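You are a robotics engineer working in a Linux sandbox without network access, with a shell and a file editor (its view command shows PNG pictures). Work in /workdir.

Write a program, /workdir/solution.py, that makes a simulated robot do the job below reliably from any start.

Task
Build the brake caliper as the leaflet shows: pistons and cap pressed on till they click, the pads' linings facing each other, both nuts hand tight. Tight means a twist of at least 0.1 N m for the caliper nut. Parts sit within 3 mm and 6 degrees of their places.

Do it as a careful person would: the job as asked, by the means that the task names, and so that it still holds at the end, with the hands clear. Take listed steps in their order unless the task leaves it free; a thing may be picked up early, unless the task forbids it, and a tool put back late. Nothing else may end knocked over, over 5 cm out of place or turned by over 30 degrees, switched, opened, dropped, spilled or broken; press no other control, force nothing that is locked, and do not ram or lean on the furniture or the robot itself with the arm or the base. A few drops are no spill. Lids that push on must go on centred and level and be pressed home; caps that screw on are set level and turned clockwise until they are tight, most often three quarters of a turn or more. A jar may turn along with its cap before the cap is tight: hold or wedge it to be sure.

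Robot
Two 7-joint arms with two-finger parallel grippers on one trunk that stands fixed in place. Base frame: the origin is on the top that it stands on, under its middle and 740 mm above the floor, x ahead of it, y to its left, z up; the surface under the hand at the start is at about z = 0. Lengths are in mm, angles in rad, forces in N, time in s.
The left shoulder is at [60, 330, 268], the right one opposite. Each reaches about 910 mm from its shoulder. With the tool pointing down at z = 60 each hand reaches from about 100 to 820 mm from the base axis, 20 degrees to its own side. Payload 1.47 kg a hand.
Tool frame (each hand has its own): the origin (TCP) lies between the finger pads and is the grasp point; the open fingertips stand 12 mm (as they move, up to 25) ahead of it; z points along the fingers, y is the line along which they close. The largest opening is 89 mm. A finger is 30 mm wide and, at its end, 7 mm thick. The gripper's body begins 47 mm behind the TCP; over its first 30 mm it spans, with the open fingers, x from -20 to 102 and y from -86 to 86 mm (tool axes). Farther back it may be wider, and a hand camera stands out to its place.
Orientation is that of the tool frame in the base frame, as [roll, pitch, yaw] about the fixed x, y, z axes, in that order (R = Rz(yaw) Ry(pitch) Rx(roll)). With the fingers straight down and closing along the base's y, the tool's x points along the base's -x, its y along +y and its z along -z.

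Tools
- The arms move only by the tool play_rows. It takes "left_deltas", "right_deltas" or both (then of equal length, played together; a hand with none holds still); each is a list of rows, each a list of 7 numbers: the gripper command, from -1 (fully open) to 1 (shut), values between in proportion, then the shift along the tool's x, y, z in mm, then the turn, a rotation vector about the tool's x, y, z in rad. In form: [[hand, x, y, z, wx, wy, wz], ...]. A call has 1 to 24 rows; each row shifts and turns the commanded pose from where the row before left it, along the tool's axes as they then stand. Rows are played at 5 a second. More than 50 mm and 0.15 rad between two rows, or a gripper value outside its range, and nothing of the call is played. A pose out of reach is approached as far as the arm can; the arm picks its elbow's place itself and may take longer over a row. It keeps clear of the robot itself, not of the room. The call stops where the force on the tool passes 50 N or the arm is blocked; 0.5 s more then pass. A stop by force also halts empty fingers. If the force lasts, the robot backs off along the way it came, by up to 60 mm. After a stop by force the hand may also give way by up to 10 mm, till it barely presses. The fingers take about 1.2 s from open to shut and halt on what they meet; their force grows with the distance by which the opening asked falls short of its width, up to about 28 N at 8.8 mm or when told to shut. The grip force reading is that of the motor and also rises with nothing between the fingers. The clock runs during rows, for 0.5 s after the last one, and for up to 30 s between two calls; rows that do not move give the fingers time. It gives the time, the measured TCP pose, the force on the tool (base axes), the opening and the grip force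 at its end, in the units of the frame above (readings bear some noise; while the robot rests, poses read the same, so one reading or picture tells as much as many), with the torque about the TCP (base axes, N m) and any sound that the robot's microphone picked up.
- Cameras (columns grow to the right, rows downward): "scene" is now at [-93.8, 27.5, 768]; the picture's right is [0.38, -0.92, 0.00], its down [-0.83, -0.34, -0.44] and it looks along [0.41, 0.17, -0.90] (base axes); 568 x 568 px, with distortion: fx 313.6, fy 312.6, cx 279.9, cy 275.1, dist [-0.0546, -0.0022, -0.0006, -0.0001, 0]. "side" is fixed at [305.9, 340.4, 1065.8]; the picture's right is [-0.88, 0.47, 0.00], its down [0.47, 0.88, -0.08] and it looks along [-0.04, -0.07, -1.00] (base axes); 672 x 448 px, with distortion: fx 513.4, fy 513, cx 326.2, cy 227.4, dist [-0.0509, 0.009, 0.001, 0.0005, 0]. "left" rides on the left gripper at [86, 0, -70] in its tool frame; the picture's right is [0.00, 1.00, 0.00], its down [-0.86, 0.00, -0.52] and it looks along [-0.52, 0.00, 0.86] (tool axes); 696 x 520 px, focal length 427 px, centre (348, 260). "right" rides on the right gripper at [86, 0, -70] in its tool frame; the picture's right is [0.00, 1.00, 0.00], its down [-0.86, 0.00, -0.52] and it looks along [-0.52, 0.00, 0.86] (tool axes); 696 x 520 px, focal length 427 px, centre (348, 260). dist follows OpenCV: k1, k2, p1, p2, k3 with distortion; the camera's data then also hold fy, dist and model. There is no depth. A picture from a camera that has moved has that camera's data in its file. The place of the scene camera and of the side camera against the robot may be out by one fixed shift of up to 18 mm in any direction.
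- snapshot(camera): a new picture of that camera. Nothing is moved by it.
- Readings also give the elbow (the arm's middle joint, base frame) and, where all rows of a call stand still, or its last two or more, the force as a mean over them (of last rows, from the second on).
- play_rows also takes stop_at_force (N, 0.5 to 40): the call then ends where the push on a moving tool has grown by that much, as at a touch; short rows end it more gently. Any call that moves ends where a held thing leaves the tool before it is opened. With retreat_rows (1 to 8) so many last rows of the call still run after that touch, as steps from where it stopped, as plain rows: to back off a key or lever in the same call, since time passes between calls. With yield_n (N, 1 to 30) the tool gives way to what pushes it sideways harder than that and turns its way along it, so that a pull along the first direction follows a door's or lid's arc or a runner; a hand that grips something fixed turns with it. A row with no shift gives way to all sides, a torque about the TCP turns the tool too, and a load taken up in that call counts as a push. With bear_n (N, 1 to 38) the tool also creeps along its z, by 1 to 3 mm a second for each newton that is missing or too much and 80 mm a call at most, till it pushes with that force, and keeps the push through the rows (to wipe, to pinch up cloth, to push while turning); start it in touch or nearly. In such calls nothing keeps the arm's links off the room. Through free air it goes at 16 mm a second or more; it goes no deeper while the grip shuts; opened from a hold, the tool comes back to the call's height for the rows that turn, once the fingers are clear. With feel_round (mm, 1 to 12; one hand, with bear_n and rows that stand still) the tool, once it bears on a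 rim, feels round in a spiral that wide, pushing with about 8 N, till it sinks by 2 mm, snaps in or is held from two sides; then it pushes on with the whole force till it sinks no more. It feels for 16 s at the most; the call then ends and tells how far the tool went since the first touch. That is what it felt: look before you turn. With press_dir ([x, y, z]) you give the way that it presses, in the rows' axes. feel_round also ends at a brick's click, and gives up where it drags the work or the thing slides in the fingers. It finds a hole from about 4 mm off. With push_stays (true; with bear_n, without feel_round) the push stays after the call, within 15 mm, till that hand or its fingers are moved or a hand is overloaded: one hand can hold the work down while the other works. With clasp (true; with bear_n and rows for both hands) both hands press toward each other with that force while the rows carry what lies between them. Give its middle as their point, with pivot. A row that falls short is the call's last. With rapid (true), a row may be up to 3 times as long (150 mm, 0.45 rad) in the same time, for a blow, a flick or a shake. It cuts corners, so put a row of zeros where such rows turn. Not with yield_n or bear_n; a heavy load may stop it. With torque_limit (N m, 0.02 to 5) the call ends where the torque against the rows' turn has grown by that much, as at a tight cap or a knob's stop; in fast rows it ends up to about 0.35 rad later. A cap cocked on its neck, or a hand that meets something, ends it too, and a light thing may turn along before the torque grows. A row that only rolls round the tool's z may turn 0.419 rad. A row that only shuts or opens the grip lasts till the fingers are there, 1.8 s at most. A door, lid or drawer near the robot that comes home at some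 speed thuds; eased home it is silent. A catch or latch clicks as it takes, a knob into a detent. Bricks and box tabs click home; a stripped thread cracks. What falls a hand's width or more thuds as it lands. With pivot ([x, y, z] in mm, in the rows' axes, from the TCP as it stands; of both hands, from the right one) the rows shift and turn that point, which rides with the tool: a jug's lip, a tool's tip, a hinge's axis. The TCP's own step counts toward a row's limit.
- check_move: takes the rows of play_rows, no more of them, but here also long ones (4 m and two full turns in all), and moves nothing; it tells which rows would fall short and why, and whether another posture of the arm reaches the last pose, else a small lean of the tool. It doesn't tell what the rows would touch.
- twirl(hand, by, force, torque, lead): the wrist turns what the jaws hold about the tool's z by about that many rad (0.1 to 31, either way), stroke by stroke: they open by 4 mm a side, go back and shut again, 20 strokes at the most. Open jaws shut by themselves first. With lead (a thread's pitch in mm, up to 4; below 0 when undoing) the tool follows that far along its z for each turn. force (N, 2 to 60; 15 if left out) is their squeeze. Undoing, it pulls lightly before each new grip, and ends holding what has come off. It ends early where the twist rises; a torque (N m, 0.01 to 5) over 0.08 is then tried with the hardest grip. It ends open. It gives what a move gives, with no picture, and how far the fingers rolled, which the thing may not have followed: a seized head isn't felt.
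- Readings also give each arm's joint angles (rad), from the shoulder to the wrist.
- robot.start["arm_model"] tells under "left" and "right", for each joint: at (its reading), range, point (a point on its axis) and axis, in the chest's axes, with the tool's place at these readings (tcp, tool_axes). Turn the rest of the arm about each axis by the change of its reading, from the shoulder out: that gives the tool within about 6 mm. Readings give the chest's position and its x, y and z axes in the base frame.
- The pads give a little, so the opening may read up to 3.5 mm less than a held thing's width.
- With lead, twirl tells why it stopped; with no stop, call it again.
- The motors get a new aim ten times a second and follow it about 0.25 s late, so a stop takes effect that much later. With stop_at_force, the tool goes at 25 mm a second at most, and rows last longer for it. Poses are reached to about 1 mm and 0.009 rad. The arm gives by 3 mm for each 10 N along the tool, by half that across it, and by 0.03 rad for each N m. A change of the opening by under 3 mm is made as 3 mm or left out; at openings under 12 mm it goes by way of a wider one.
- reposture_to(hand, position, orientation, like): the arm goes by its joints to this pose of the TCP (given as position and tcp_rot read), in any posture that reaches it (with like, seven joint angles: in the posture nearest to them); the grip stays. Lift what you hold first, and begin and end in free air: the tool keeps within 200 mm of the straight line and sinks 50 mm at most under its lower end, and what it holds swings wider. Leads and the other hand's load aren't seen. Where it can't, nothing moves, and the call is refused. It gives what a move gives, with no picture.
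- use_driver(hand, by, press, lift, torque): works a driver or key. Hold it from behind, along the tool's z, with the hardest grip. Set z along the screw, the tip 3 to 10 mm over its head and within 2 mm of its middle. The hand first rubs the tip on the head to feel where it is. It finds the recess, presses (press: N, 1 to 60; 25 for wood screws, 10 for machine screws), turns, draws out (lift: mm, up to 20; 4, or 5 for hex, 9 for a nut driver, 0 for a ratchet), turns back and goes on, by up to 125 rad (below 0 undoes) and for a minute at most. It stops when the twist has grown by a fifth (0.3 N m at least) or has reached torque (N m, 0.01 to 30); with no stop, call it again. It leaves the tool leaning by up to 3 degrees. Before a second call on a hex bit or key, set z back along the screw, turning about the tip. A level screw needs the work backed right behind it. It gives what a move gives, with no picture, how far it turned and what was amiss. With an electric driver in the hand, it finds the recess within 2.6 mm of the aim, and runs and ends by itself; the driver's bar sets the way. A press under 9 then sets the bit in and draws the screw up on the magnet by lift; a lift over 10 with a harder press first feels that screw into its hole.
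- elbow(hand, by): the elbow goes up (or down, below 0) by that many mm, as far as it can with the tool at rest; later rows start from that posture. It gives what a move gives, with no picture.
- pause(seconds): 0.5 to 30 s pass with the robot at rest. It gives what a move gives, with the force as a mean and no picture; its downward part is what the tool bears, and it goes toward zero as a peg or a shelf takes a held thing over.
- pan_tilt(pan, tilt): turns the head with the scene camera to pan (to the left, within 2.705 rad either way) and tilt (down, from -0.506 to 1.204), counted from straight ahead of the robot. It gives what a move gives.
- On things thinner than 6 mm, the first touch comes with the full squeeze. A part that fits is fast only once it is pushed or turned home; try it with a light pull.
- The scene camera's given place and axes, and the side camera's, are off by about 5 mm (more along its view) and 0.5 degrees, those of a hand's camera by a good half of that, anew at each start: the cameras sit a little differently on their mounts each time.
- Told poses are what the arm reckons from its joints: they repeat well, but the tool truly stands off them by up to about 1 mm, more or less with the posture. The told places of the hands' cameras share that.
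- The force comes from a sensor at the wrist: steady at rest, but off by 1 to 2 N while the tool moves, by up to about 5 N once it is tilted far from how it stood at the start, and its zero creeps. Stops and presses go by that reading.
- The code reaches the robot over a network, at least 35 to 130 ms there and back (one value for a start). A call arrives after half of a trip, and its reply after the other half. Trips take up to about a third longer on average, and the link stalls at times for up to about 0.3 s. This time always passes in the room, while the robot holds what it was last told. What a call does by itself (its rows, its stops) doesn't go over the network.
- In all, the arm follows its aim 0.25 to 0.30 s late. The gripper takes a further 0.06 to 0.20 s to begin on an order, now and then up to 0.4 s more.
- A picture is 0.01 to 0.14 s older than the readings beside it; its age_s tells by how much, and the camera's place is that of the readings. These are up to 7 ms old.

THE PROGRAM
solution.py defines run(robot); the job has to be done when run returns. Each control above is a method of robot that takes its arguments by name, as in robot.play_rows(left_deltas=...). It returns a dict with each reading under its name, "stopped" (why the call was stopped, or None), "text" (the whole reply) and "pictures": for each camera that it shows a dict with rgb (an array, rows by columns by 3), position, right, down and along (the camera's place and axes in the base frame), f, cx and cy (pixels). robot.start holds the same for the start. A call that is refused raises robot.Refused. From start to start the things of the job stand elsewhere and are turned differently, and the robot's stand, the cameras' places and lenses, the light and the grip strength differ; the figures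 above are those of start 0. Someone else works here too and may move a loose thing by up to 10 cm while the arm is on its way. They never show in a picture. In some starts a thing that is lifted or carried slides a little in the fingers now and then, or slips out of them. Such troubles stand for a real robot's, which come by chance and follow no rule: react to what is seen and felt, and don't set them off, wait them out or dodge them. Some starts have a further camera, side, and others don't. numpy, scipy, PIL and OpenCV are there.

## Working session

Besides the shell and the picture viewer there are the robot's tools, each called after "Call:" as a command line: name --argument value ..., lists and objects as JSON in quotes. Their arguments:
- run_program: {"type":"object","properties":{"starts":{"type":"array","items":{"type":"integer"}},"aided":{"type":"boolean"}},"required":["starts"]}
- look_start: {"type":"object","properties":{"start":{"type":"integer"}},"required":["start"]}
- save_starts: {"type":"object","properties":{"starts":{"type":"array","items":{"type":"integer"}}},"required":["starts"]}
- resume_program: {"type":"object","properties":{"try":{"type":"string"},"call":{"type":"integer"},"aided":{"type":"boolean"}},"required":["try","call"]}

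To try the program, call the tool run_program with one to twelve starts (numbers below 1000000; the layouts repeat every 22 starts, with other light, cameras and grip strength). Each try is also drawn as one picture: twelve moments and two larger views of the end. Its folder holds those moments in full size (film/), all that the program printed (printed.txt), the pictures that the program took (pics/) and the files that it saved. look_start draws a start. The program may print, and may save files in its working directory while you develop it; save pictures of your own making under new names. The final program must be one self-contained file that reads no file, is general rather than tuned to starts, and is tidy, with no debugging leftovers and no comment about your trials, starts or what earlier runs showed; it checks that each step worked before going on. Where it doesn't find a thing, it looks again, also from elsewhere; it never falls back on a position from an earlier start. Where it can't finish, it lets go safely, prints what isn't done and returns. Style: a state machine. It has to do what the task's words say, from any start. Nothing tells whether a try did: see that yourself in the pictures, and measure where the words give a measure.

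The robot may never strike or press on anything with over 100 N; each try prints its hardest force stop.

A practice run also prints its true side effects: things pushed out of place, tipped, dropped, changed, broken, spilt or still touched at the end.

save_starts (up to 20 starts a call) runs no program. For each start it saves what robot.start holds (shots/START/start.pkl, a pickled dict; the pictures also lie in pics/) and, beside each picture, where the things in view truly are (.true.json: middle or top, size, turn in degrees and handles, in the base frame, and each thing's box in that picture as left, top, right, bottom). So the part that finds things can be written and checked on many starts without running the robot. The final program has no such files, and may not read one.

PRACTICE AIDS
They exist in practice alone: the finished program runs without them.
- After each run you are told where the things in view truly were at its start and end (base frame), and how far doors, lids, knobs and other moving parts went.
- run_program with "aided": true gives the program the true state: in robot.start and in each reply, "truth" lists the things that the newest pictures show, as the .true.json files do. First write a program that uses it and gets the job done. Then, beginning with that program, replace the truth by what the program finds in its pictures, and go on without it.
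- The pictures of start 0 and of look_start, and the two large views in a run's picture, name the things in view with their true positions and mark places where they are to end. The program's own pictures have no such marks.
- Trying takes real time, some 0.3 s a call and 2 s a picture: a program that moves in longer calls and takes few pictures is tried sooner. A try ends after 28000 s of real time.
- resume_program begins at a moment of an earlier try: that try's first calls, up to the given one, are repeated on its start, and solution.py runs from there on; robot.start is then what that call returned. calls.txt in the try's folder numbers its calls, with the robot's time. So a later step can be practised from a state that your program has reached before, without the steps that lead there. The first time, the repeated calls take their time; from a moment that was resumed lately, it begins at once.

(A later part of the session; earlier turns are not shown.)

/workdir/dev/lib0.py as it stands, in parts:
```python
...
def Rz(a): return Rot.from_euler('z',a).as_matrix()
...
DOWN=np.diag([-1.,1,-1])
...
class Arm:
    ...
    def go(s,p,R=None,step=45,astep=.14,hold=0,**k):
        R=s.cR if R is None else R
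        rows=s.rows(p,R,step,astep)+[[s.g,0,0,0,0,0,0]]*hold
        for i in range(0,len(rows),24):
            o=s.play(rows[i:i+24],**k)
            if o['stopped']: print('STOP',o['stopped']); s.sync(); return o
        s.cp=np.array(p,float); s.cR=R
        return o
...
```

View /workdir/v/a.png

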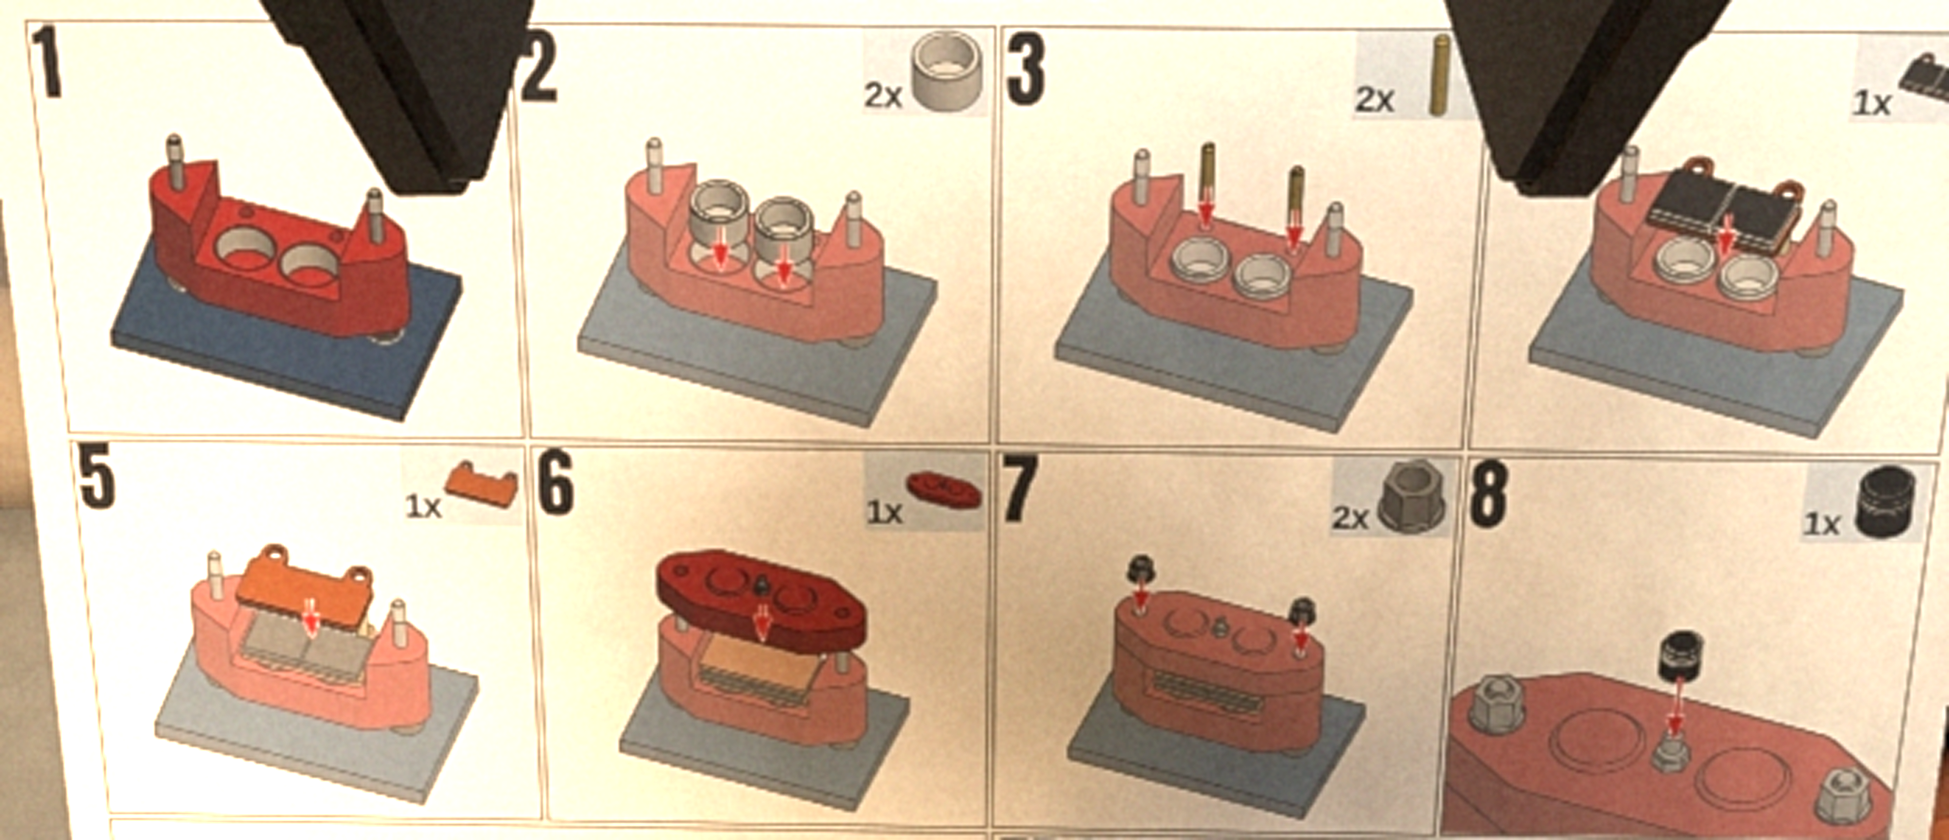

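Call:
run_program --starts '[3]'

```text
start 3: the program ran to its end; ended at 88 s after 86 calls; force stops 0; side effects: none; picture: runs/004_start3/film.png
truly, at the start (base frame, mm): caliper body middle [193.0, 3.0, 60.0], turned -110.0 degrees; pad pin middle [175.0, 190.0, 32.0], turned -90.0 degrees; brake pad middle [271.0, 290.0, 23.0], turned -90.0 degrees; pad pin middle [175.0, 150.0, 32.0], turned -90.0 degrees; brake pad middle [271.0, 180.0, 23.0], turned 90.0 degrees; outer caliper half middle [268.0, -350.0, 25.0], turned -49.0 degrees; brake piston middle [175.0, 310.0, 20.0], turned -90.0 degrees; caliper nut middle [275.0, -245.0, 15.0], turned -55.0 degrees; brake piston middle [175.0, 247.0, 20.0], turned -90.0 degrees; caliper nut middle [210.0, -222.0, 15.0], turned 60.0 degrees; bleed nipple cap middle [144.0, -263.0, 16.0], turned -13.0 degrees; brake caliper leaflet middle [493.0, 97.0, 133.0], turned -91.0 degrees; brake pad board middle [225.0, 235.0, 12.0], turned -90.0 degrees; orange t-shirt middle [467.0, -248.0, 44.0], its own corners (two of the hem, then the upper outer ends) [[373.0, -256.0, 4.0], [477.0, -229.0, 2.0], [386.0, -377.0, 12.0], [398.0, -188.0, 1.0]], the middle of its top edge [577.0, -280.0, 5.0], 12% lying open; caliper parts board middle [224.0, -235.0, 9.0], turned -94.0 degrees
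truly, at the end (base frame, mm): caliper body middle [191.0, 4.0, 60.0], turned -111.0 degrees; pad pin middle [175.0, 190.0, 32.0], turned -90.0 degrees; brake pad middle [271.0, 290.0, 23.0], turned -90.0 degrees; pad pin middle [175.0, 150.0, 32.0], turned -90.0 degrees; brake pad middle [271.0, 180.0, 23.0], turned 90.0 degrees; outer caliper half middle [268.0, -350.0, 25.0], turned -49.0 degrees; brake piston middle [175.0, 310.0, 20.0], turned -90.0 degrees; caliper nut middle [275.0, -245.0, 15.0], turned -55.0 degrees; brake piston middle [175.0, 247.0, 20.0], turned -90.0 degrees; caliper nut middle [210.0, -222.0, 15.0], turned 60.0 degrees; bleed nipple cap middle [144.0, -263.0, 16.0], turned -13.0 degrees; brake pad board middle [225.0, 235.0, 12.0], turned -90.0 degrees; orange t-shirt middle [468.0, -245.0, 42.0], its own corners (two of the hem, then the upper outer ends) [[373.0, -256.0, 3.0], [477.0, -229.0, 2.0], [388.0, -378.0, 12.0], [398.0, -188.0, 1.0]], the middle of its top edge [577.0, -280.0, 5.0], 12% lying open; brake caliper leaflet middle [493.0, 97.0, 133.0], turned -91.0 degrees; caliper parts board middle [224.0, -235.0, 9.0], turned -94.0 degrees
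061]
right [268, -350, 35] 190 1.5 0.1 [ 268.  -350.9  129.1] [ 267.76533618 -353.30909302  128.24703446] [ 1.457 -2.018 -1.012  2.827 -1.159  2.269 -3.061]
right [268, -350, 35] 190 -0.8 0.1 [ 268.5 -344.7  129.5] [ 265.68874296 -347.62024064  128.24703446] [ 0.948 -1.546 -1.047  2.897 -0.965  1.637 -1.164]
right [275, -245, 15] 150 0 0 [ 327.5 -259.2   73.1] [ 283.15 -245.     73.25] [ 1.541 -1.375 -1.349  2.78  -1.295  1.478 -1.52 ]
right [275, -245, 15] 150 1 0 [ 326.2 -251.6   73.6] [ 279.40346379 -238.14201147   73.25      ] [ 1.588 -1.477 -1.354  2.777 -1.335  1.566 -2.478]
right [275, -245, 15] 150 1.5 0.5 [ 335.9 -225.5   62.9] [ 277.48137866 -210.00903745   62.21186609] [ 2.234 -1.251 -1.531  2.372 -1.129  1.84  -2.751]
right [275, -245, 15] 150 2 0 [ 323.7 -238.6   71.5] [ 271.60840328 -237.58922597   73.25      ] [ 1.998 -2.019 -1.286  2.651 -1.501  2.271 -3.063]
right [275, -245, 15] 150 2.5 -0.5 [ 322.7 -237.4   71.3] [ 291.64314954 -257.4328038    70.02650237] [ 2.004 -2.016 -1.286  2.651 -1.497  2.271 -3.054]
right [144, -263, 15] 170 2.5 0 [ 250.2 -125.4   21.4] [ 145.78655026 -264.33459288   90.35      ] [ 2.782 -1.592 -1.604  2.246 -1.222  2.11  -2.564]
right [144, -263, 15] 170 3.1 -0.4 [ 258.  -141.9   28.2] [ 175.36948474 -264.30549301   83.53354299] [ 2.492 -2.012 -1.433  2.414 -1.408  2.286 -3.051]
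left [271, 235, 25] 200 0 0.1 [263.4 235.  127.3] [263.37210094 235.         127.27245551] [-0.6   -1.162  0.977  2.843  0.86   1.435  2.798]
left [271, 235, 25] 200 -0.8 0.1 [266.  240.4 127.6] [265.68559155 240.47191985 127.27245551] [-0.457 -1.054  0.916  2.864  0.733  1.286  2.14 ]
left [271, 235, 25] 200 -1.6 0.1 [271.8 242.4 127.3] [271.22273101 242.62464655 127.27245551] [-0.281 -0.986  0.813  2.916  0.621  1.136  1.484]
left [271, 290, 25] 160 -1.57 -0.5 [271.9 319.2  84.6] [270.97656571 319.42797226  85.04161473] [-0.543 -0.539  0.19   2.997  0.681  1.007  0.716]
left [271, 180, 25] 160 -1.57 -0.5 [271.4 209.2  85. ] [270.97656571 209.42797226  85.04161473] [-0.19  -0.661  0.442  3.061  1.035  0.918  0.993]
left [175, 200, 25] 190 -1.6 0 [256.4 209.3  90.2] [175.36820598 212.60462313 117.45      ] [-0.159 -0.826  0.501  3.105  0.997  0.986  1.117]
left [175, 200, 25] 190 -2.4 0 [265.9 206.4  91.8] [184.29853475 208.51759071 117.45      ] [-0.049 -0.728  0.374  3.079  0.913  0.883  0.365]
left [175, 200, 25] 190 -3 -0.3 [296.1 201.5  85.3] [213.97366448 205.55556114 109.59434861] [-0.08  -0.229  0.23   2.761  0.675  0.986 -0.248]
```

```bash
cd /workdir; cat > dev/mont.py <<'E'
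import cv2,numpy as np,sys,glob
def mont(ims,cols,out,labels=None):
    h=max(i.shape[0] for i in ims); w=max(i.shape[1] for i in ims)
    rows=(len(ims)+cols-1)//cols
    M=np.zeros((rows*h,cols*w,3),np.uint8)
    for k,i in enumerate(ims):
        if i.ndim==2: i=np.dstack([i]*3)
        M[k//cols*h:k//cols*h+i.shape[0],k%cols*w:k%cols*w+i.shape[1]]=i
        if labels: cv2.putText(M,str(labels[k]),(k%cols*w+3,k//cols*h+16),0,.55,(0,255,255),1,cv2.LINE_AA)
    cv2.imwrite(out,M)
if __name__=='__main__':
    # mont.py out cols scale crop(x0,y0,x1,y1 or -) files
    out,cols,sc,crop=sys.argv[1:5]; fs=sys.argv[5:]
    ims=[]
    for f in fs:
        i=cv2.imread(f)
        if 'left' in f or 'right' in f: i=i[::-1,::-1]
        if crop!='-':
            a=[int(v) for v in crop.split(',')]; i=i[a[1]:a[3],a[0]:a[2]]
        ims.append(cv2.resize(i,None,fx=float(sc),fy=float(sc),interpolation=cv2.INTER_CUBIC if float(sc)>1 else cv2.INTER_AREA))
    mont(ims,int(cols),out,[f.split('/')[-1][:-4] for f in fs])
E
ls runs/004_start3/pics/*.png | xargs -n1 basename | tr '\n' ' '; head -12 runs/004_start3/printed.txt
F=($(ls runs/004_start3/pics/*.png | tail -n +5)); python3 dev/mont.py v/a.png 3 1.2 80,100,616,440 ${F[@]:0:12};  python3 dev/mont.py v/b.png 3 1.6 150,130,546,400 ${F[@]:19:9}
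```

```text
000_left.png 000_right.png 000_scene.png 000_side.png 004_right.png 008_right.png 011_right.png 015_right.png 018_right.png 022_right.png 025_right.png 029_right.png 034_right.png 037_right.png 041_right.png 045_right.png 048_right.png 052_right.png 055_right.png 059_right.png 062_right.png 067_right.png 071_right.png 077_left.png 080_left.png 084_left.png 087_left.png 091_left.png 094_left.png 097_left.png 101_left.png right [193, 3, 85] 190 0 0.1 [189.3   3.2 178.5] [189.68259684   3.         178.24703446] [ 0.918 -0.293  0.225  2.477  0.182  1.002 -2.114]
right [193, 3, 85] 190 0.6 0.1 [190.7   1.  178.4] [190.26202903   1.12685328 178.24703446] [ 0.984 -0.262  0.173  2.443  0.113  1.042 -2.655]
right [193, 3, 85] 190 -0.8 0.1 [190.8   4.9 177.8] [190.68874296   5.37975936 178.24703446] [ 0.813 -0.353  0.325  2.536  0.258  0.927 -1.37 ]
right [193, 3, 85] 190 -1.6 0.1 [193.1   6.4 178. ] [193.09686659   6.31598862 178.24703446] [ 0.682 -0.412  0.476  2.574  0.297  0.871 -0.588]
right [193, 3, 85] 190 -2.4 0.1 [195.5   5.1 177.8] [195.44623224   5.24078369 178.24703446] [ 0.518 -0.464  0.667  2.571  0.318  0.88   0.206]
right [193, 3, 85] 190 -3.1 0.1 [196.5   2.9 178. ] [196.3145341    3.13793982 178.24703446] [ 0.347 -0.503  0.84   2.529  0.346  0.949  0.883]
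right [193, 3, 85] 190 -1.9 0.5 [182.  -28.4 171.8] [182.24849629 -28.47069978 172.17806389] [ 1.    -0.808  0.279  3.039  0.487  0.431 -0.394]
right [193, 3, 85] 200 -0.35 -0.4 [140.6  22.3 170.7] [140.65238632  22.10837063 171.0955139 ] [ 1.011 -0.225  0.527  2.44  -0.312  1.042 -1.1  ]
right [268, -350, 35] 190 0 0.1 [ 265.1 -349.6  128.7] [ 264.68259684 -350.          128.24703446] [ 0.581 -0.981 -0.705  2.927 -0.585  1.239 -2.733]
right [268, -350, 35] 190 0.7 0.1 [ 267.  -351.9  128.5] [ 265.46271011 -352.13712979  128.24703446] [ 0.991 -1.363 -0.97   2.892 -0.941  1.606 -3.061]
right [268, -350, 35] 190 1.5 0.1 [ 268.  -350.9  129.1] [ 267.76533618 -353.30909302  128.24703446] [ 1.457 -2.018 -1.012  2.827 -1.159  2.269 -3.061]
right [268, -350, 35] 190 -0.8 0.1 [ 268.5 -344.7  129.5] [ 265.68874296 -347.62024064  128.24703446] [ 0.948 -1.546 -1.047  2.897 -0.965  1.637 -1.164]
```

View /workdir/v/a.png

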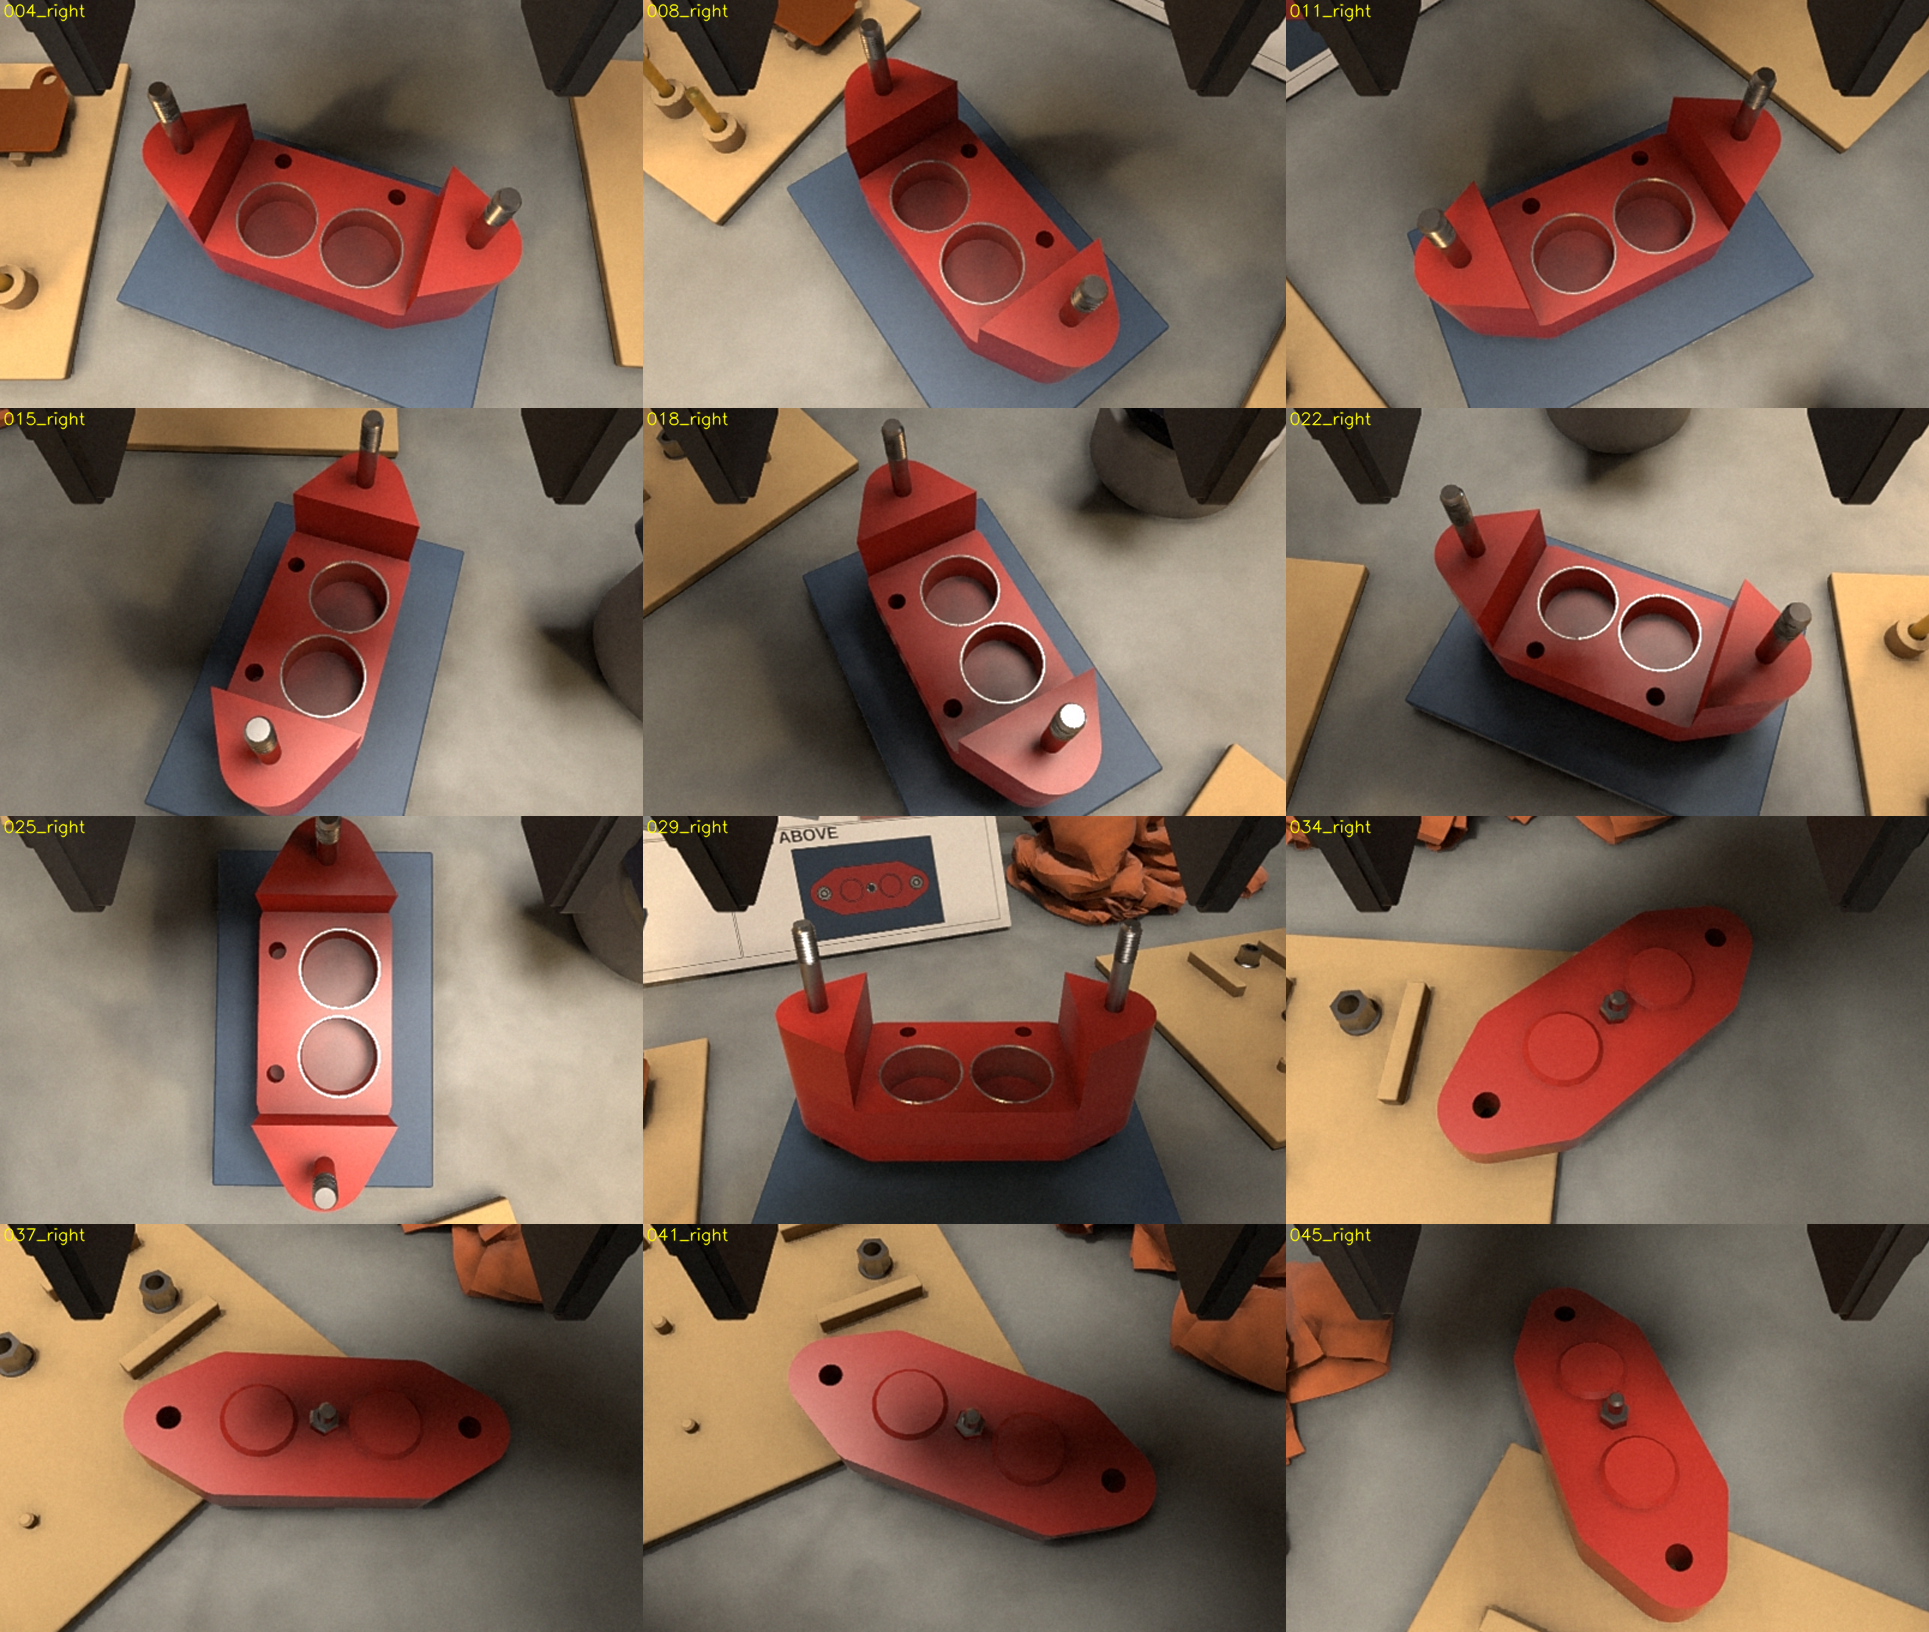

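View /workdir/v/b.png

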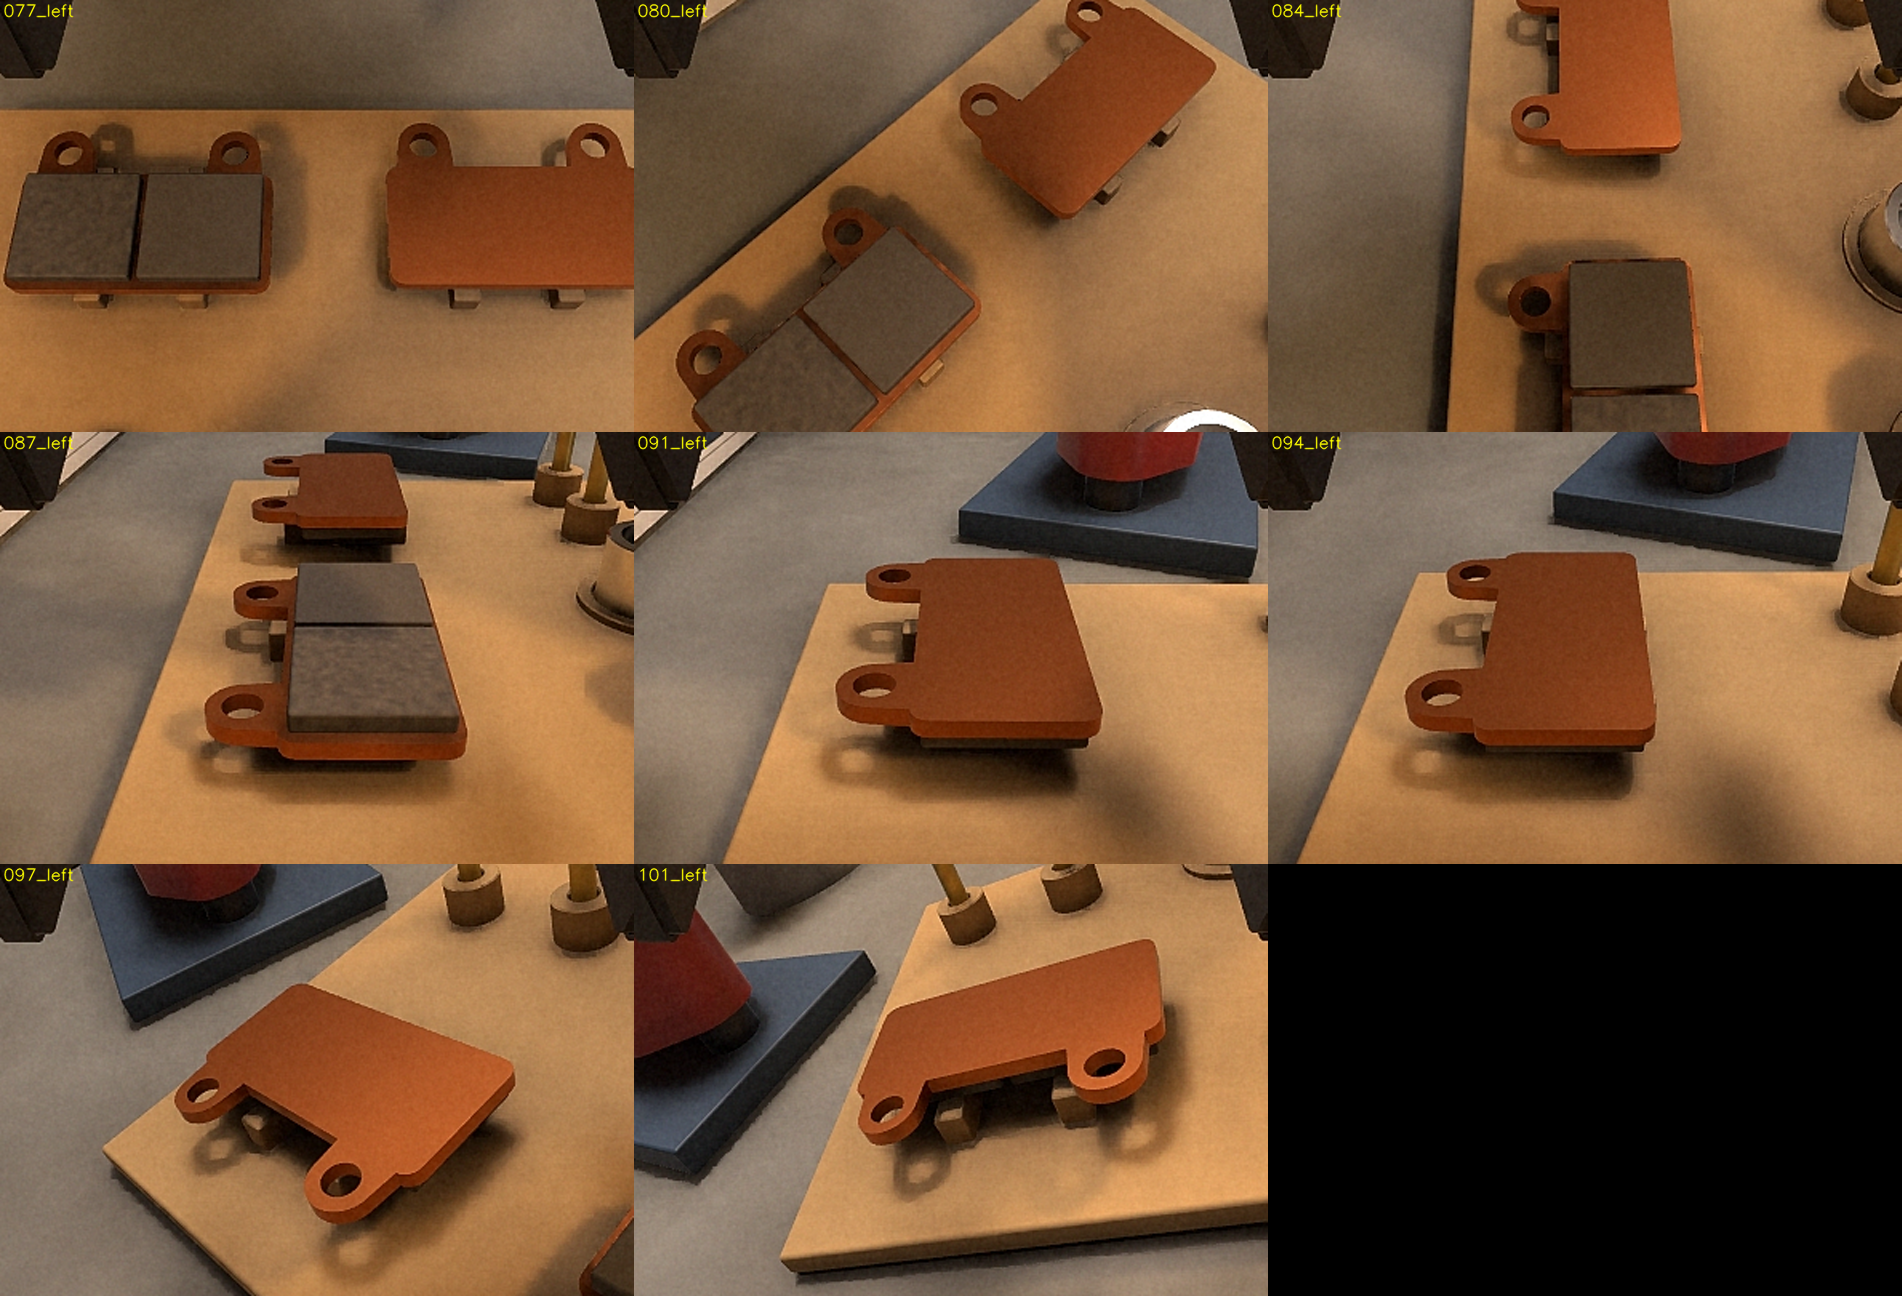

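```bash
cd /workdir; cat > /tmp/a.py <<'E'
import pickle,numpy as np,cv2
from scipy.spatial.transform import Rotation as Rot
np.set_printoptions(precision=2,suppress=True,linewidth=200)
ims=[]
for s in (0,1,2,3,4,5,6,7,22,44):
    d=pickle.load(open(f'shots/{s}/start.pkl','rb'))
    for h in ('left','right'):
        c=d['pictures'][h]; R=Rot.from_euler('xyz',d[h+'_tcp_rot']).as_matrix()
        print(s,h,R.T@(np.array(c['position'])-d[h+'_position']),1000*R.T@np.array(c['along']),1000*R.T@np.array(c['right']),c['f'],c['cx'],c['cy'],c['rgb'].shape,d[h+'_finger_gap'], [k for k in c if k not in('rgb','position','right','down','along','f','cx','cy','age_s')])
        if h=='left': ims.append(cv2.resize(np.hstack([c['rgb'][315:375,130:200],c['rgb'][315:375,510:580]])[:,:,::-1],None,fx=2,fy=2))
    print(d['pictures']['scene']['position'],d['pictures']['scene']['f'],d['chest position'],d['arm_model']['left']['point'][0],d['arm_model']['right']['point'][0])
import sys; sys.path.insert(0,'dev')
from mont import mont
mont(ims,5,'v/a.png')
E
python3 /tmp/a.py
```

```text
0 left [ 84.73  -0.88 -69.48] [-518.44    1.03  855.12] [  -0.51 1000.     -1.59] 427.0 348.0 260.0 (520, 696, 3) 88.8 []
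0 right [ 86.7    0.89 -69.5 ] [-518.5     0.26  855.1 ] [  -0.59 1000.     -0.69] 427.0 348.0 260.0 (520, 696, 3) 88.8 []
[-93.8  27.5 768. ] 313.6 [0.0, 0.0, 267.9] [60.0, 330.0, 0.0] [60.0, -330.0, 0.0]
1 left [ 84.84  -0.72 -69.33] [-517.33    1.05  855.77] [  -0.59 1000.02   -1.61] 427.0 348.0 260.0 (520, 696, 3) 88.8 []
1 right [ 86.26   0.76 -69.67] [-516.79    0.24  856.14] [  -0.51 1000.     -0.61] 427.0 348.0 260.0 (520, 696, 3) 88.8 []
[-98.   36.3 768.1] 335.7 [-0.2, 0.0, 268.0] [60.0, 330.0, 0.0] [60.0, -330.0, 0.0]
2 left [ 85.    -0.78 -69.3 ] [-516.5     1.35  856.3 ] [  -0.91 1000.     -2.19] 427.0 348.0 260.0 (520, 696, 3) 88.7 []
2 right [ 86.1    0.72 -69.8 ] [-516.3     0.63  856.4 ] [  -1.31 1000.     -1.59] 427.0 348.0 260.0 (520, 696, 3) 88.7 []
[-100.5   25.7  762.8] 314.0 [0.1, -0.1, 268.2] [60.0, 330.0, 0.0] [60.0, -330.0, 0.0]
3 left [ 85.06  -0.87 -69.27] [-517.09   -0.94  855.94] [   0.69 1000.      1.39] 427.0 348.0 260.0 (520, 696, 3) 88.8 []
3 right [ 86.5    1.16 -69.7 ] [-517.9    -0.46  855.5 ] [   0.79 1000.      1.09] 427.0 348.0 260.0 (520, 696, 3) 88.8 []
[-92.3  -6.6 765.2] 284.7 [-0.0, -0.1, 268.1] [60.0, 330.0, 0.0] [60.0, -330.0, 0.0]
4 left [ 84.84  -0.79 -69.03] [-516.51   -0.51  856.27] [   0.89 1000.      1.09] 427.0 348.0 260.0 (520, 696, 3) 88.9 []
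4 right [ 86.2    0.79 -69.2 ] [-516.4   -1.3  856.3] [  -0.81 1000.      1.01] 427.0 348.0 260.0 (520, 696, 3) 88.9 []
[-95.2 -16.2 764.3] 302.4 [0.1, 0.2, 268.1] [60.0, 330.0, 0.0] [60.0, -330.0, 0.0]
5 left [ 85.1   -0.89 -69.2 ] [-517.6     1.71  855.6 ] [   0.99 1000.     -1.39] 427.0 348.0 260.0 (520, 696, 3) 88.8 []
5 right [ 86.1    0.91 -69.4 ] [-517.4     1.01  855.7 ] [   0.69 1000.     -0.69] 427.0 348.0 260.0 (520, 696, 3) 88.8 []
[-95.5  29.2 767.2] 305.1 [0.1, 0.0, 268.1] [60.0, 330.0, 0.0] [60.0, -330.0, 0.0]
6 left [ 84.7   -0.81 -69.4 ] [-517.     0.3  856. ] [  -1.51 1000.     -1.31] 427.0 348.0 260.0 (520, 696, 3) 88.8 []
6 right [ 86.3    0.79 -69.6 ] [-517.      0.27  856.  ] [  -1.51 1000.     -1.19] 427.0 348.0 260.0 (520, 696, 3) 88.8 []
[-97.8  27.7 765.2] 325.4 [0.1, 0.1, 268.0] [60.0, 330.0, 0.0] [60.0, -330.0, 0.0]
7 left [ 84.9   -0.78 -69.3 ] [-517.6    -0.76  855.6 ] [  -0.09 1000.      0.81] 427.0 348.0 260.0 (520, 696, 3) 88.9 []
7 right [ 86.3    0.72 -69.6 ] [-516.7    -0.68  856.2 ] [   0.91 1000.      1.31] 427.0 348.0 260.0 (520, 696, 3) 88.9 []
[-88.9  -0.1 767.5] 333.1 [-0.0, 0.1, 268.0] [60.0, 330.0, 0.0] [60.0, -330.0, 0.0]
22 left [ 84.7   -1.14 -69.4 ] [-517.4     1.23  855.7 ] [   0.71 1000.     -1.11] 427.0 348.0 260.0 (520, 696, 3) 88.8 []
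22 right [ 86.26   0.72 -69.77] [-516.39    2.33  856.33] [   0.89 1000.     -2.19] 427.0 348.0 260.0 (520, 696, 3) 88.8 []
[-101.7   37.7  766.2] 298.2 [-0.1, 0.2, 268.0] [60.0, 330.0, 0.0] [60.0, -330.0, 0.0]
44 left [ 85.1   -0.93 -69.3 ] [-517.7     2.11  855.6 ] [   1.69 1000.     -1.51] 427.0 348.0 260.0 (520, 696, 3) 88.8 []
44 right [ 86.2   0.6 -69.8] [-517.1     1.89  855.9 ] [   2.09 1000.     -0.89] 427.0 348.0 260.0 (520, 696, 3) 88.8 []
[-88.9  27.8 772. ] 285.4 [0.0, -0.0, 268.0] [60.0, 330.0, 0.0] [60.0, -330.0, 0.0]
```

View /workdir/v/a.png

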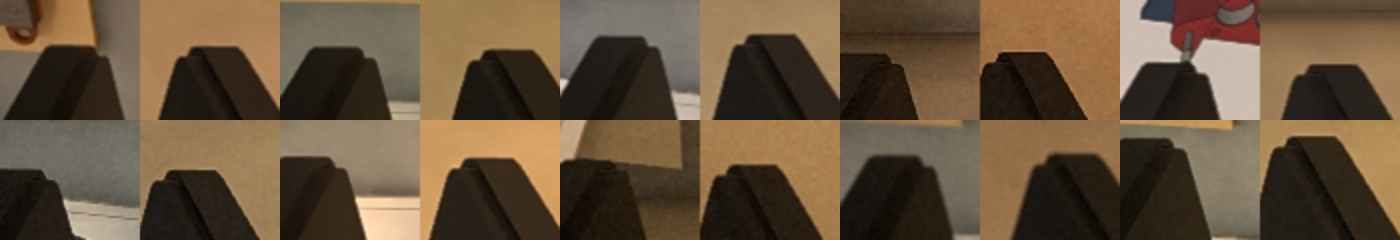

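```bash
cd /workdir; cat dev/lib0.py > solution.py; cat >> solution.py <<'E'
def chk(A,p,R):
    rv=Rot.from_matrix(A.R.T@R).as_rotvec()
    row=[-1,*(A.R.T@(np.array(p)-A.p)),*rv]
    t=time.time()
    o=A.r.check_move(**{A.n+'_deltas':[[float(v) for v in row]]})
    return o,time.time()-t
def run(robot):
    R=Arm(robot,'right'); L=Arm(robot,'left')
    L.go([330,400,200]); R.go([300,-200,300])
    first=True
    for p in ([175,350,50],[175,447,30],[175,510,30]):
        for yaw in (0,1.57,3.14,-1.57):
            o,t=chk(L,p,Rz(yaw)@DOWN)
            if first: print(o); first=False
            print(p,yaw,round(t,2),o['text'])
    for p in ([175,350,50],[175,390,50]):
        for yaw in (0,1.57,3.14,-1.57):
            o,t=chk(R,p,Rz(yaw)@DOWN)
            print('R',p,yaw,round(t,2),o['text'])
E
```

```text
(no output)
```

Call:
run_program --starts '[3]' --aided true

```text
start 3: the program ran to its end; ended at 5 s after 22 calls; force stops 0; side effects: none; picture: runs/005_start3/film.png
truly, at the start (base frame, mm): caliper body middle [193.0, 3.0, 60.0], turned -110.0 degrees; pad pin middle [175.0, 190.0, 32.0], turned -90.0 degrees; brake pad middle [271.0, 290.0, 23.0], turned -90.0 degrees; pad pin middle [175.0, 150.0, 32.0], turned -90.0 degrees; brake pad middle [271.0, 180.0, 23.0], turned 90.0 degrees; outer caliper half middle [268.0, -350.0, 25.0], turned -49.0 degrees; brake piston middle [175.0, 310.0, 20.0], turned -90.0 degrees; caliper nut middle [275.0, -245.0, 15.0], turned -55.0 degrees; brake piston middle [175.0, 247.0, 20.0], turned -90.0 degrees; caliper nut middle [210.0, -222.0, 15.0], turned 60.0 degrees; bleed nipple cap middle [144.0, -263.0, 16.0], turned -13.0 degrees; brake caliper leaflet middle [493.0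, 97.0, 133.0], turned -91.0 degrees; brake pad board middle [225.0, 235.0, 12.0], turned -90.0 degrees; orange t-shirt middle [467.0, -248.0, 44.0], its own corners (two of the hem, then the upper outer ends) [[373.0, -256.0, 4.0], [477.0, -229.0, 2.0], [386.0, -377.0, 12.0], [398.0, -188.0, 1.0]], the middle of its top edge [577.0, -280.0, 5.0], 12% lying open; caliper parts board middle [224.0, -235.0, 9.0], turned -94.0 degrees
truly, at the end (base frame, mm): caliper body middle [193.0, 3.0, 60.0], turned -110.0 degrees; pad pin middle [175.0, 190.0, 32.0], turned -90.0 degrees; brake pad middle [271.0, 290.0, 23.0], turned -90.0 degrees; pad pin middle [175.0, 150.0, 32.0], turned -90.0 degrees; brake pad middle [271.0, 180.0, 23.0], turned 90.0 degrees; outer caliper half middle [268.0, -350.0, 25.0], turned -49.0 degrees; brake piston middle [175.0, 310.0, 20.0], turned -90.0 degrees; caliper nut middle [275.0, -245.0, 15.0], turned -55.0 degrees; brake piston middle [175.0, 247.0, 20.0], turned -90.0 degrees; caliper nut middle [210.0, -222.0, 15.0], turned 60.0 degrees; bleed nipple cap middle [144.0, -263.0, 16.0], turned -13.0 degrees; brake pad board middle [225.0, 235.0, 12.0], turned -90.0 degrees; caliper parts board middle [224.0, -235.0, 9.0], turned -94.0 degrees; orange t-shirt middle [467.0, -248.0, 44.0], its own corners (two of the hem, then the upper outer ends) [[373.0, -256.0, 4.0], [477.0, -229.0, 2.0], [386.0, -377.0, 12.0], [398.0, -188.0, 1.0]], the middle of its top edge [577.0, -280.0, 5.0], 12% lying open; brake caliper leaflet middle [493.0, 97.0, 133.0], turned -91.0 degrees
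3 left hand would fall short: row 1 (row 1: joint 2, 7 at its end (1 is at the shoulder); short by 125.0 mm and 1.676 rad; another posture of the arm reaches the last pose)
[175, 447, 30] -1.57 0.24 left hand would fall short: row 1 (row 1: the arm would meet the robot's body; short by 29.0 mm and 0.192 rad; another posture of the arm reaches the last pose)
[175, 510, 30] 0 0.09 every row is in reach
[175, 510, 30] 1.57 0.24 left hand would fall short: row 1 (row 1: the arm would meet the robot's body; short by 84.0 mm and 0.524 rad; another posture of the arm reaches the last pose)
[175, 510, 30] 3.14 0.32 left hand would fall short: row 1 (row 1: joint 2, 7 at its end (1 is at the shoulder); short by 125.0 mm and 1.553 rad; another posture of the arm reaches the last pose)
[175, 510, 30] -1.57 0.08 every row is in reach
R [175, 350, 50] 0 0.37 right hand would fall short: row 1 (row 1: the arm would meet the other arm; short by 142.0 mm and 0.0 rad; no clear posture reaches the last pose from here)
R [175, 350, 50] 1.57 0.37 right hand would fall short: row 1 (row 1: the arm would meet the other arm; short by 145.0 mm and 0.367 rad; no clear posture reaches the last pose from here)
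R [175, 350, 50] 3.14 0.55 right hand would fall short: row 1 (row 1: joint 1, 7 at its end (1 is at the shoulder); short by 258.0 mm and 1.309 rad; no clear posture reaches the last pose from here; it does with the tool turned by [0.367, 0.367, 0.0] rad about the base axes)
R [175, 350, 50] -1.57 0.34 right hand would fall short: row 1 (row 1: the arm would meet the other arm; short by 142.0 mm and 0.367 rad; no clear posture reaches the last pose from here)
R [175, 390, 50] 0 0.35 right hand would fall short: row 1 (row 1: the arm would meet the other arm; short by 176.0 mm and 0.0 rad; no clear posture reaches the last pose from here)
R [175, 390, 50] 1.57 0.35 right hand would fall short: row 1 (row 1: the arm would meet the other arm; short by 182.0 mm and 0.436 rad; no clear posture reaches the last pose from here)
R [175, 390, 50] 3.14 0.32 right hand would fall short: row 1 (row 1: joint 1, 7 at its end (1 is at the shoulder); short by 294.0 mm and 1.414 rad; no clear posture reaches the last pose from here; it does with the tool turned by [0.367, 0.367, 0.0] rad about the base axes)
R [175, 390, 50] -1.57 0.35 right hand would fall short: row 1 (row 1: the arm would meet the other arm; short by 254.0 mm and 0.611 rad; no clear posture reaches the last pose from here)
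```

```bash
cd /workdir; cut -c1-520 runs/005_start3/printed.txt | head -60
```

```text
{'stopped': None, 'text': "left hand would fall short: row 1 (row 1: the arm would meet the robot's body; short by 97.0 mm and 0.0 rad; no clear posture reaches the last pose from here)", 'left hand would fall short': "row 1 (row 1: the arm would meet the robot's body; short by 97.0 mm and 0.0 rad; no clear posture reaches the last pose from here)", 'truth': [{'name': 'caliper body', 'centre': [193.0, 3.0, 60.0], 'size': [170.0, 110.0, 120.0], 'yaw': -110.0, 'tilt': 0, 'foot_top_z': [0.0, 120.0]}, {'name': 'pad pin
[175, 350, 50] 0 0.19 left hand would fall short: row 1 (row 1: the arm would meet the robot's body; short by 97.0 mm and 0.0 rad; no clear posture reaches the last pose from here)
[175, 350, 50] 1.57 0.23 left hand would fall short: row 1 (row 1: the arm would meet the robot's body; short by 114.0 mm and 0.803 rad; no clear posture reaches the last pose from here)
[175, 350, 50] 3.14 0.34 left hand would fall short: row 1 (row 1: joint 2, 7 at its end (1 is at the shoulder); short by 130.0 mm and 1.85 rad; no clear posture reaches the last pose from here; it does with the tool turned by [-0.192, 0.192, 0.0] rad about the base axes)
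[175, 350, 50] -1.57 0.26 left hand would fall short: row 1 (row 1: the arm would meet the robot's body; short by 58.0 mm and 0.401 rad; no clear posture reaches the last pose from here)
[175, 447, 30] 0 0.18 left hand would fall short: row 1 (row 1: joint 4, 7 at its end (1 is at the shoulder); short by 47.0 mm and 0.0 rad; another posture of the arm reaches the last pose)
[175, 447, 30] 1.57 0.24 left hand would fall short: row 1 (row 1: the arm would meet the robot's body; short by 105.0 mm and 0.716 rad; another posture of the arm reaches the last pose)
[175, 447, 30] 3.14 0.3 left hand would fall short: row 1 (row 1: joint 2, 7 at its end (1 is at the shoulder); short by 125.0 mm and 1.676 rad; another posture of the arm reaches the last pose)
[175, 447, 30] -1.57 0.24 left hand would fall short: row 1 (row 1: the arm would meet the robot's body; short by 29.0 mm and 0.192 rad; another posture of the arm reaches the last pose)
[175, 510, 30] 0 0.09 every row is in reach
[175, 510, 30] 1.57 0.24 left hand would fall short: row 1 (row 1: the arm would meet the robot's body; short by 84.0 mm and 0.524 rad; another posture of the arm reaches the last pose)
[175, 510, 30] 3.14 0.32 left hand would fall short: row 1 (row 1: joint 2, 7 at its end (1 is at the shoulder); short by 125.0 mm and 1.553 rad; another posture of the arm reaches the last pose)
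[175, 510, 30] -1.57 0.08 every row is in reach
R [175, 350, 50] 0 0.37 right hand would fall short: row 1 (row 1: the arm would meet the other arm; short by 142.0 mm and 0.0 rad; no clear posture reaches the last pose from here)
R [175, 350, 50] 1.57 0.37 right hand would fall short: row 1 (row 1: the arm would meet the other arm; short by 145.0 mm and 0.367 rad; no clear posture reaches the last pose from here)
R [175, 350, 50] 3.14 0.55 right hand would fall short: row 1 (row 1: joint 1, 7 at its end (1 is at the shoulder); short by 258.0 mm and 1.309 rad; no clear posture reaches the last pose from here; it does with the tool turned by [0.367, 0.367, 0.0] rad about the base axes)
R [175, 350, 50] -1.57 0.34 right hand would fall short: row 1 (row 1: the arm would meet the other arm; short by 142.0 mm and 0.367 rad; no clear posture reaches the last pose from here)
R [175, 390, 50] 0 0.35 right hand would fall short: row 1 (row 1: the arm would meet the other arm; short by 176.0 mm and 0.0 rad; no clear posture reaches the last pose from here)
R [175, 390, 50] 1.57 0.35 right hand would fall short: row 1 (row 1: the arm would meet the other arm; short by 182.0 mm and 0.436 rad; no clear posture reaches the last pose from here)
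R [175, 390, 50] 3.14 0.32 right hand would fall short: row 1 (row 1: joint 1, 7 at its end (1 is at the shoulder); short by 294.0 mm and 1.414 rad; no clear posture reaches the last pose from here; it does with the tool turned by [0.367, 0.367, 0.0] rad about the base axes)
R [175, 390, 50] -1.57 0.35 right hand would fall short: row 1 (row 1: the arm would meet the other arm; short by 254.0 mm and 0.611 rad; no clear posture reaches the last pose from here)
```

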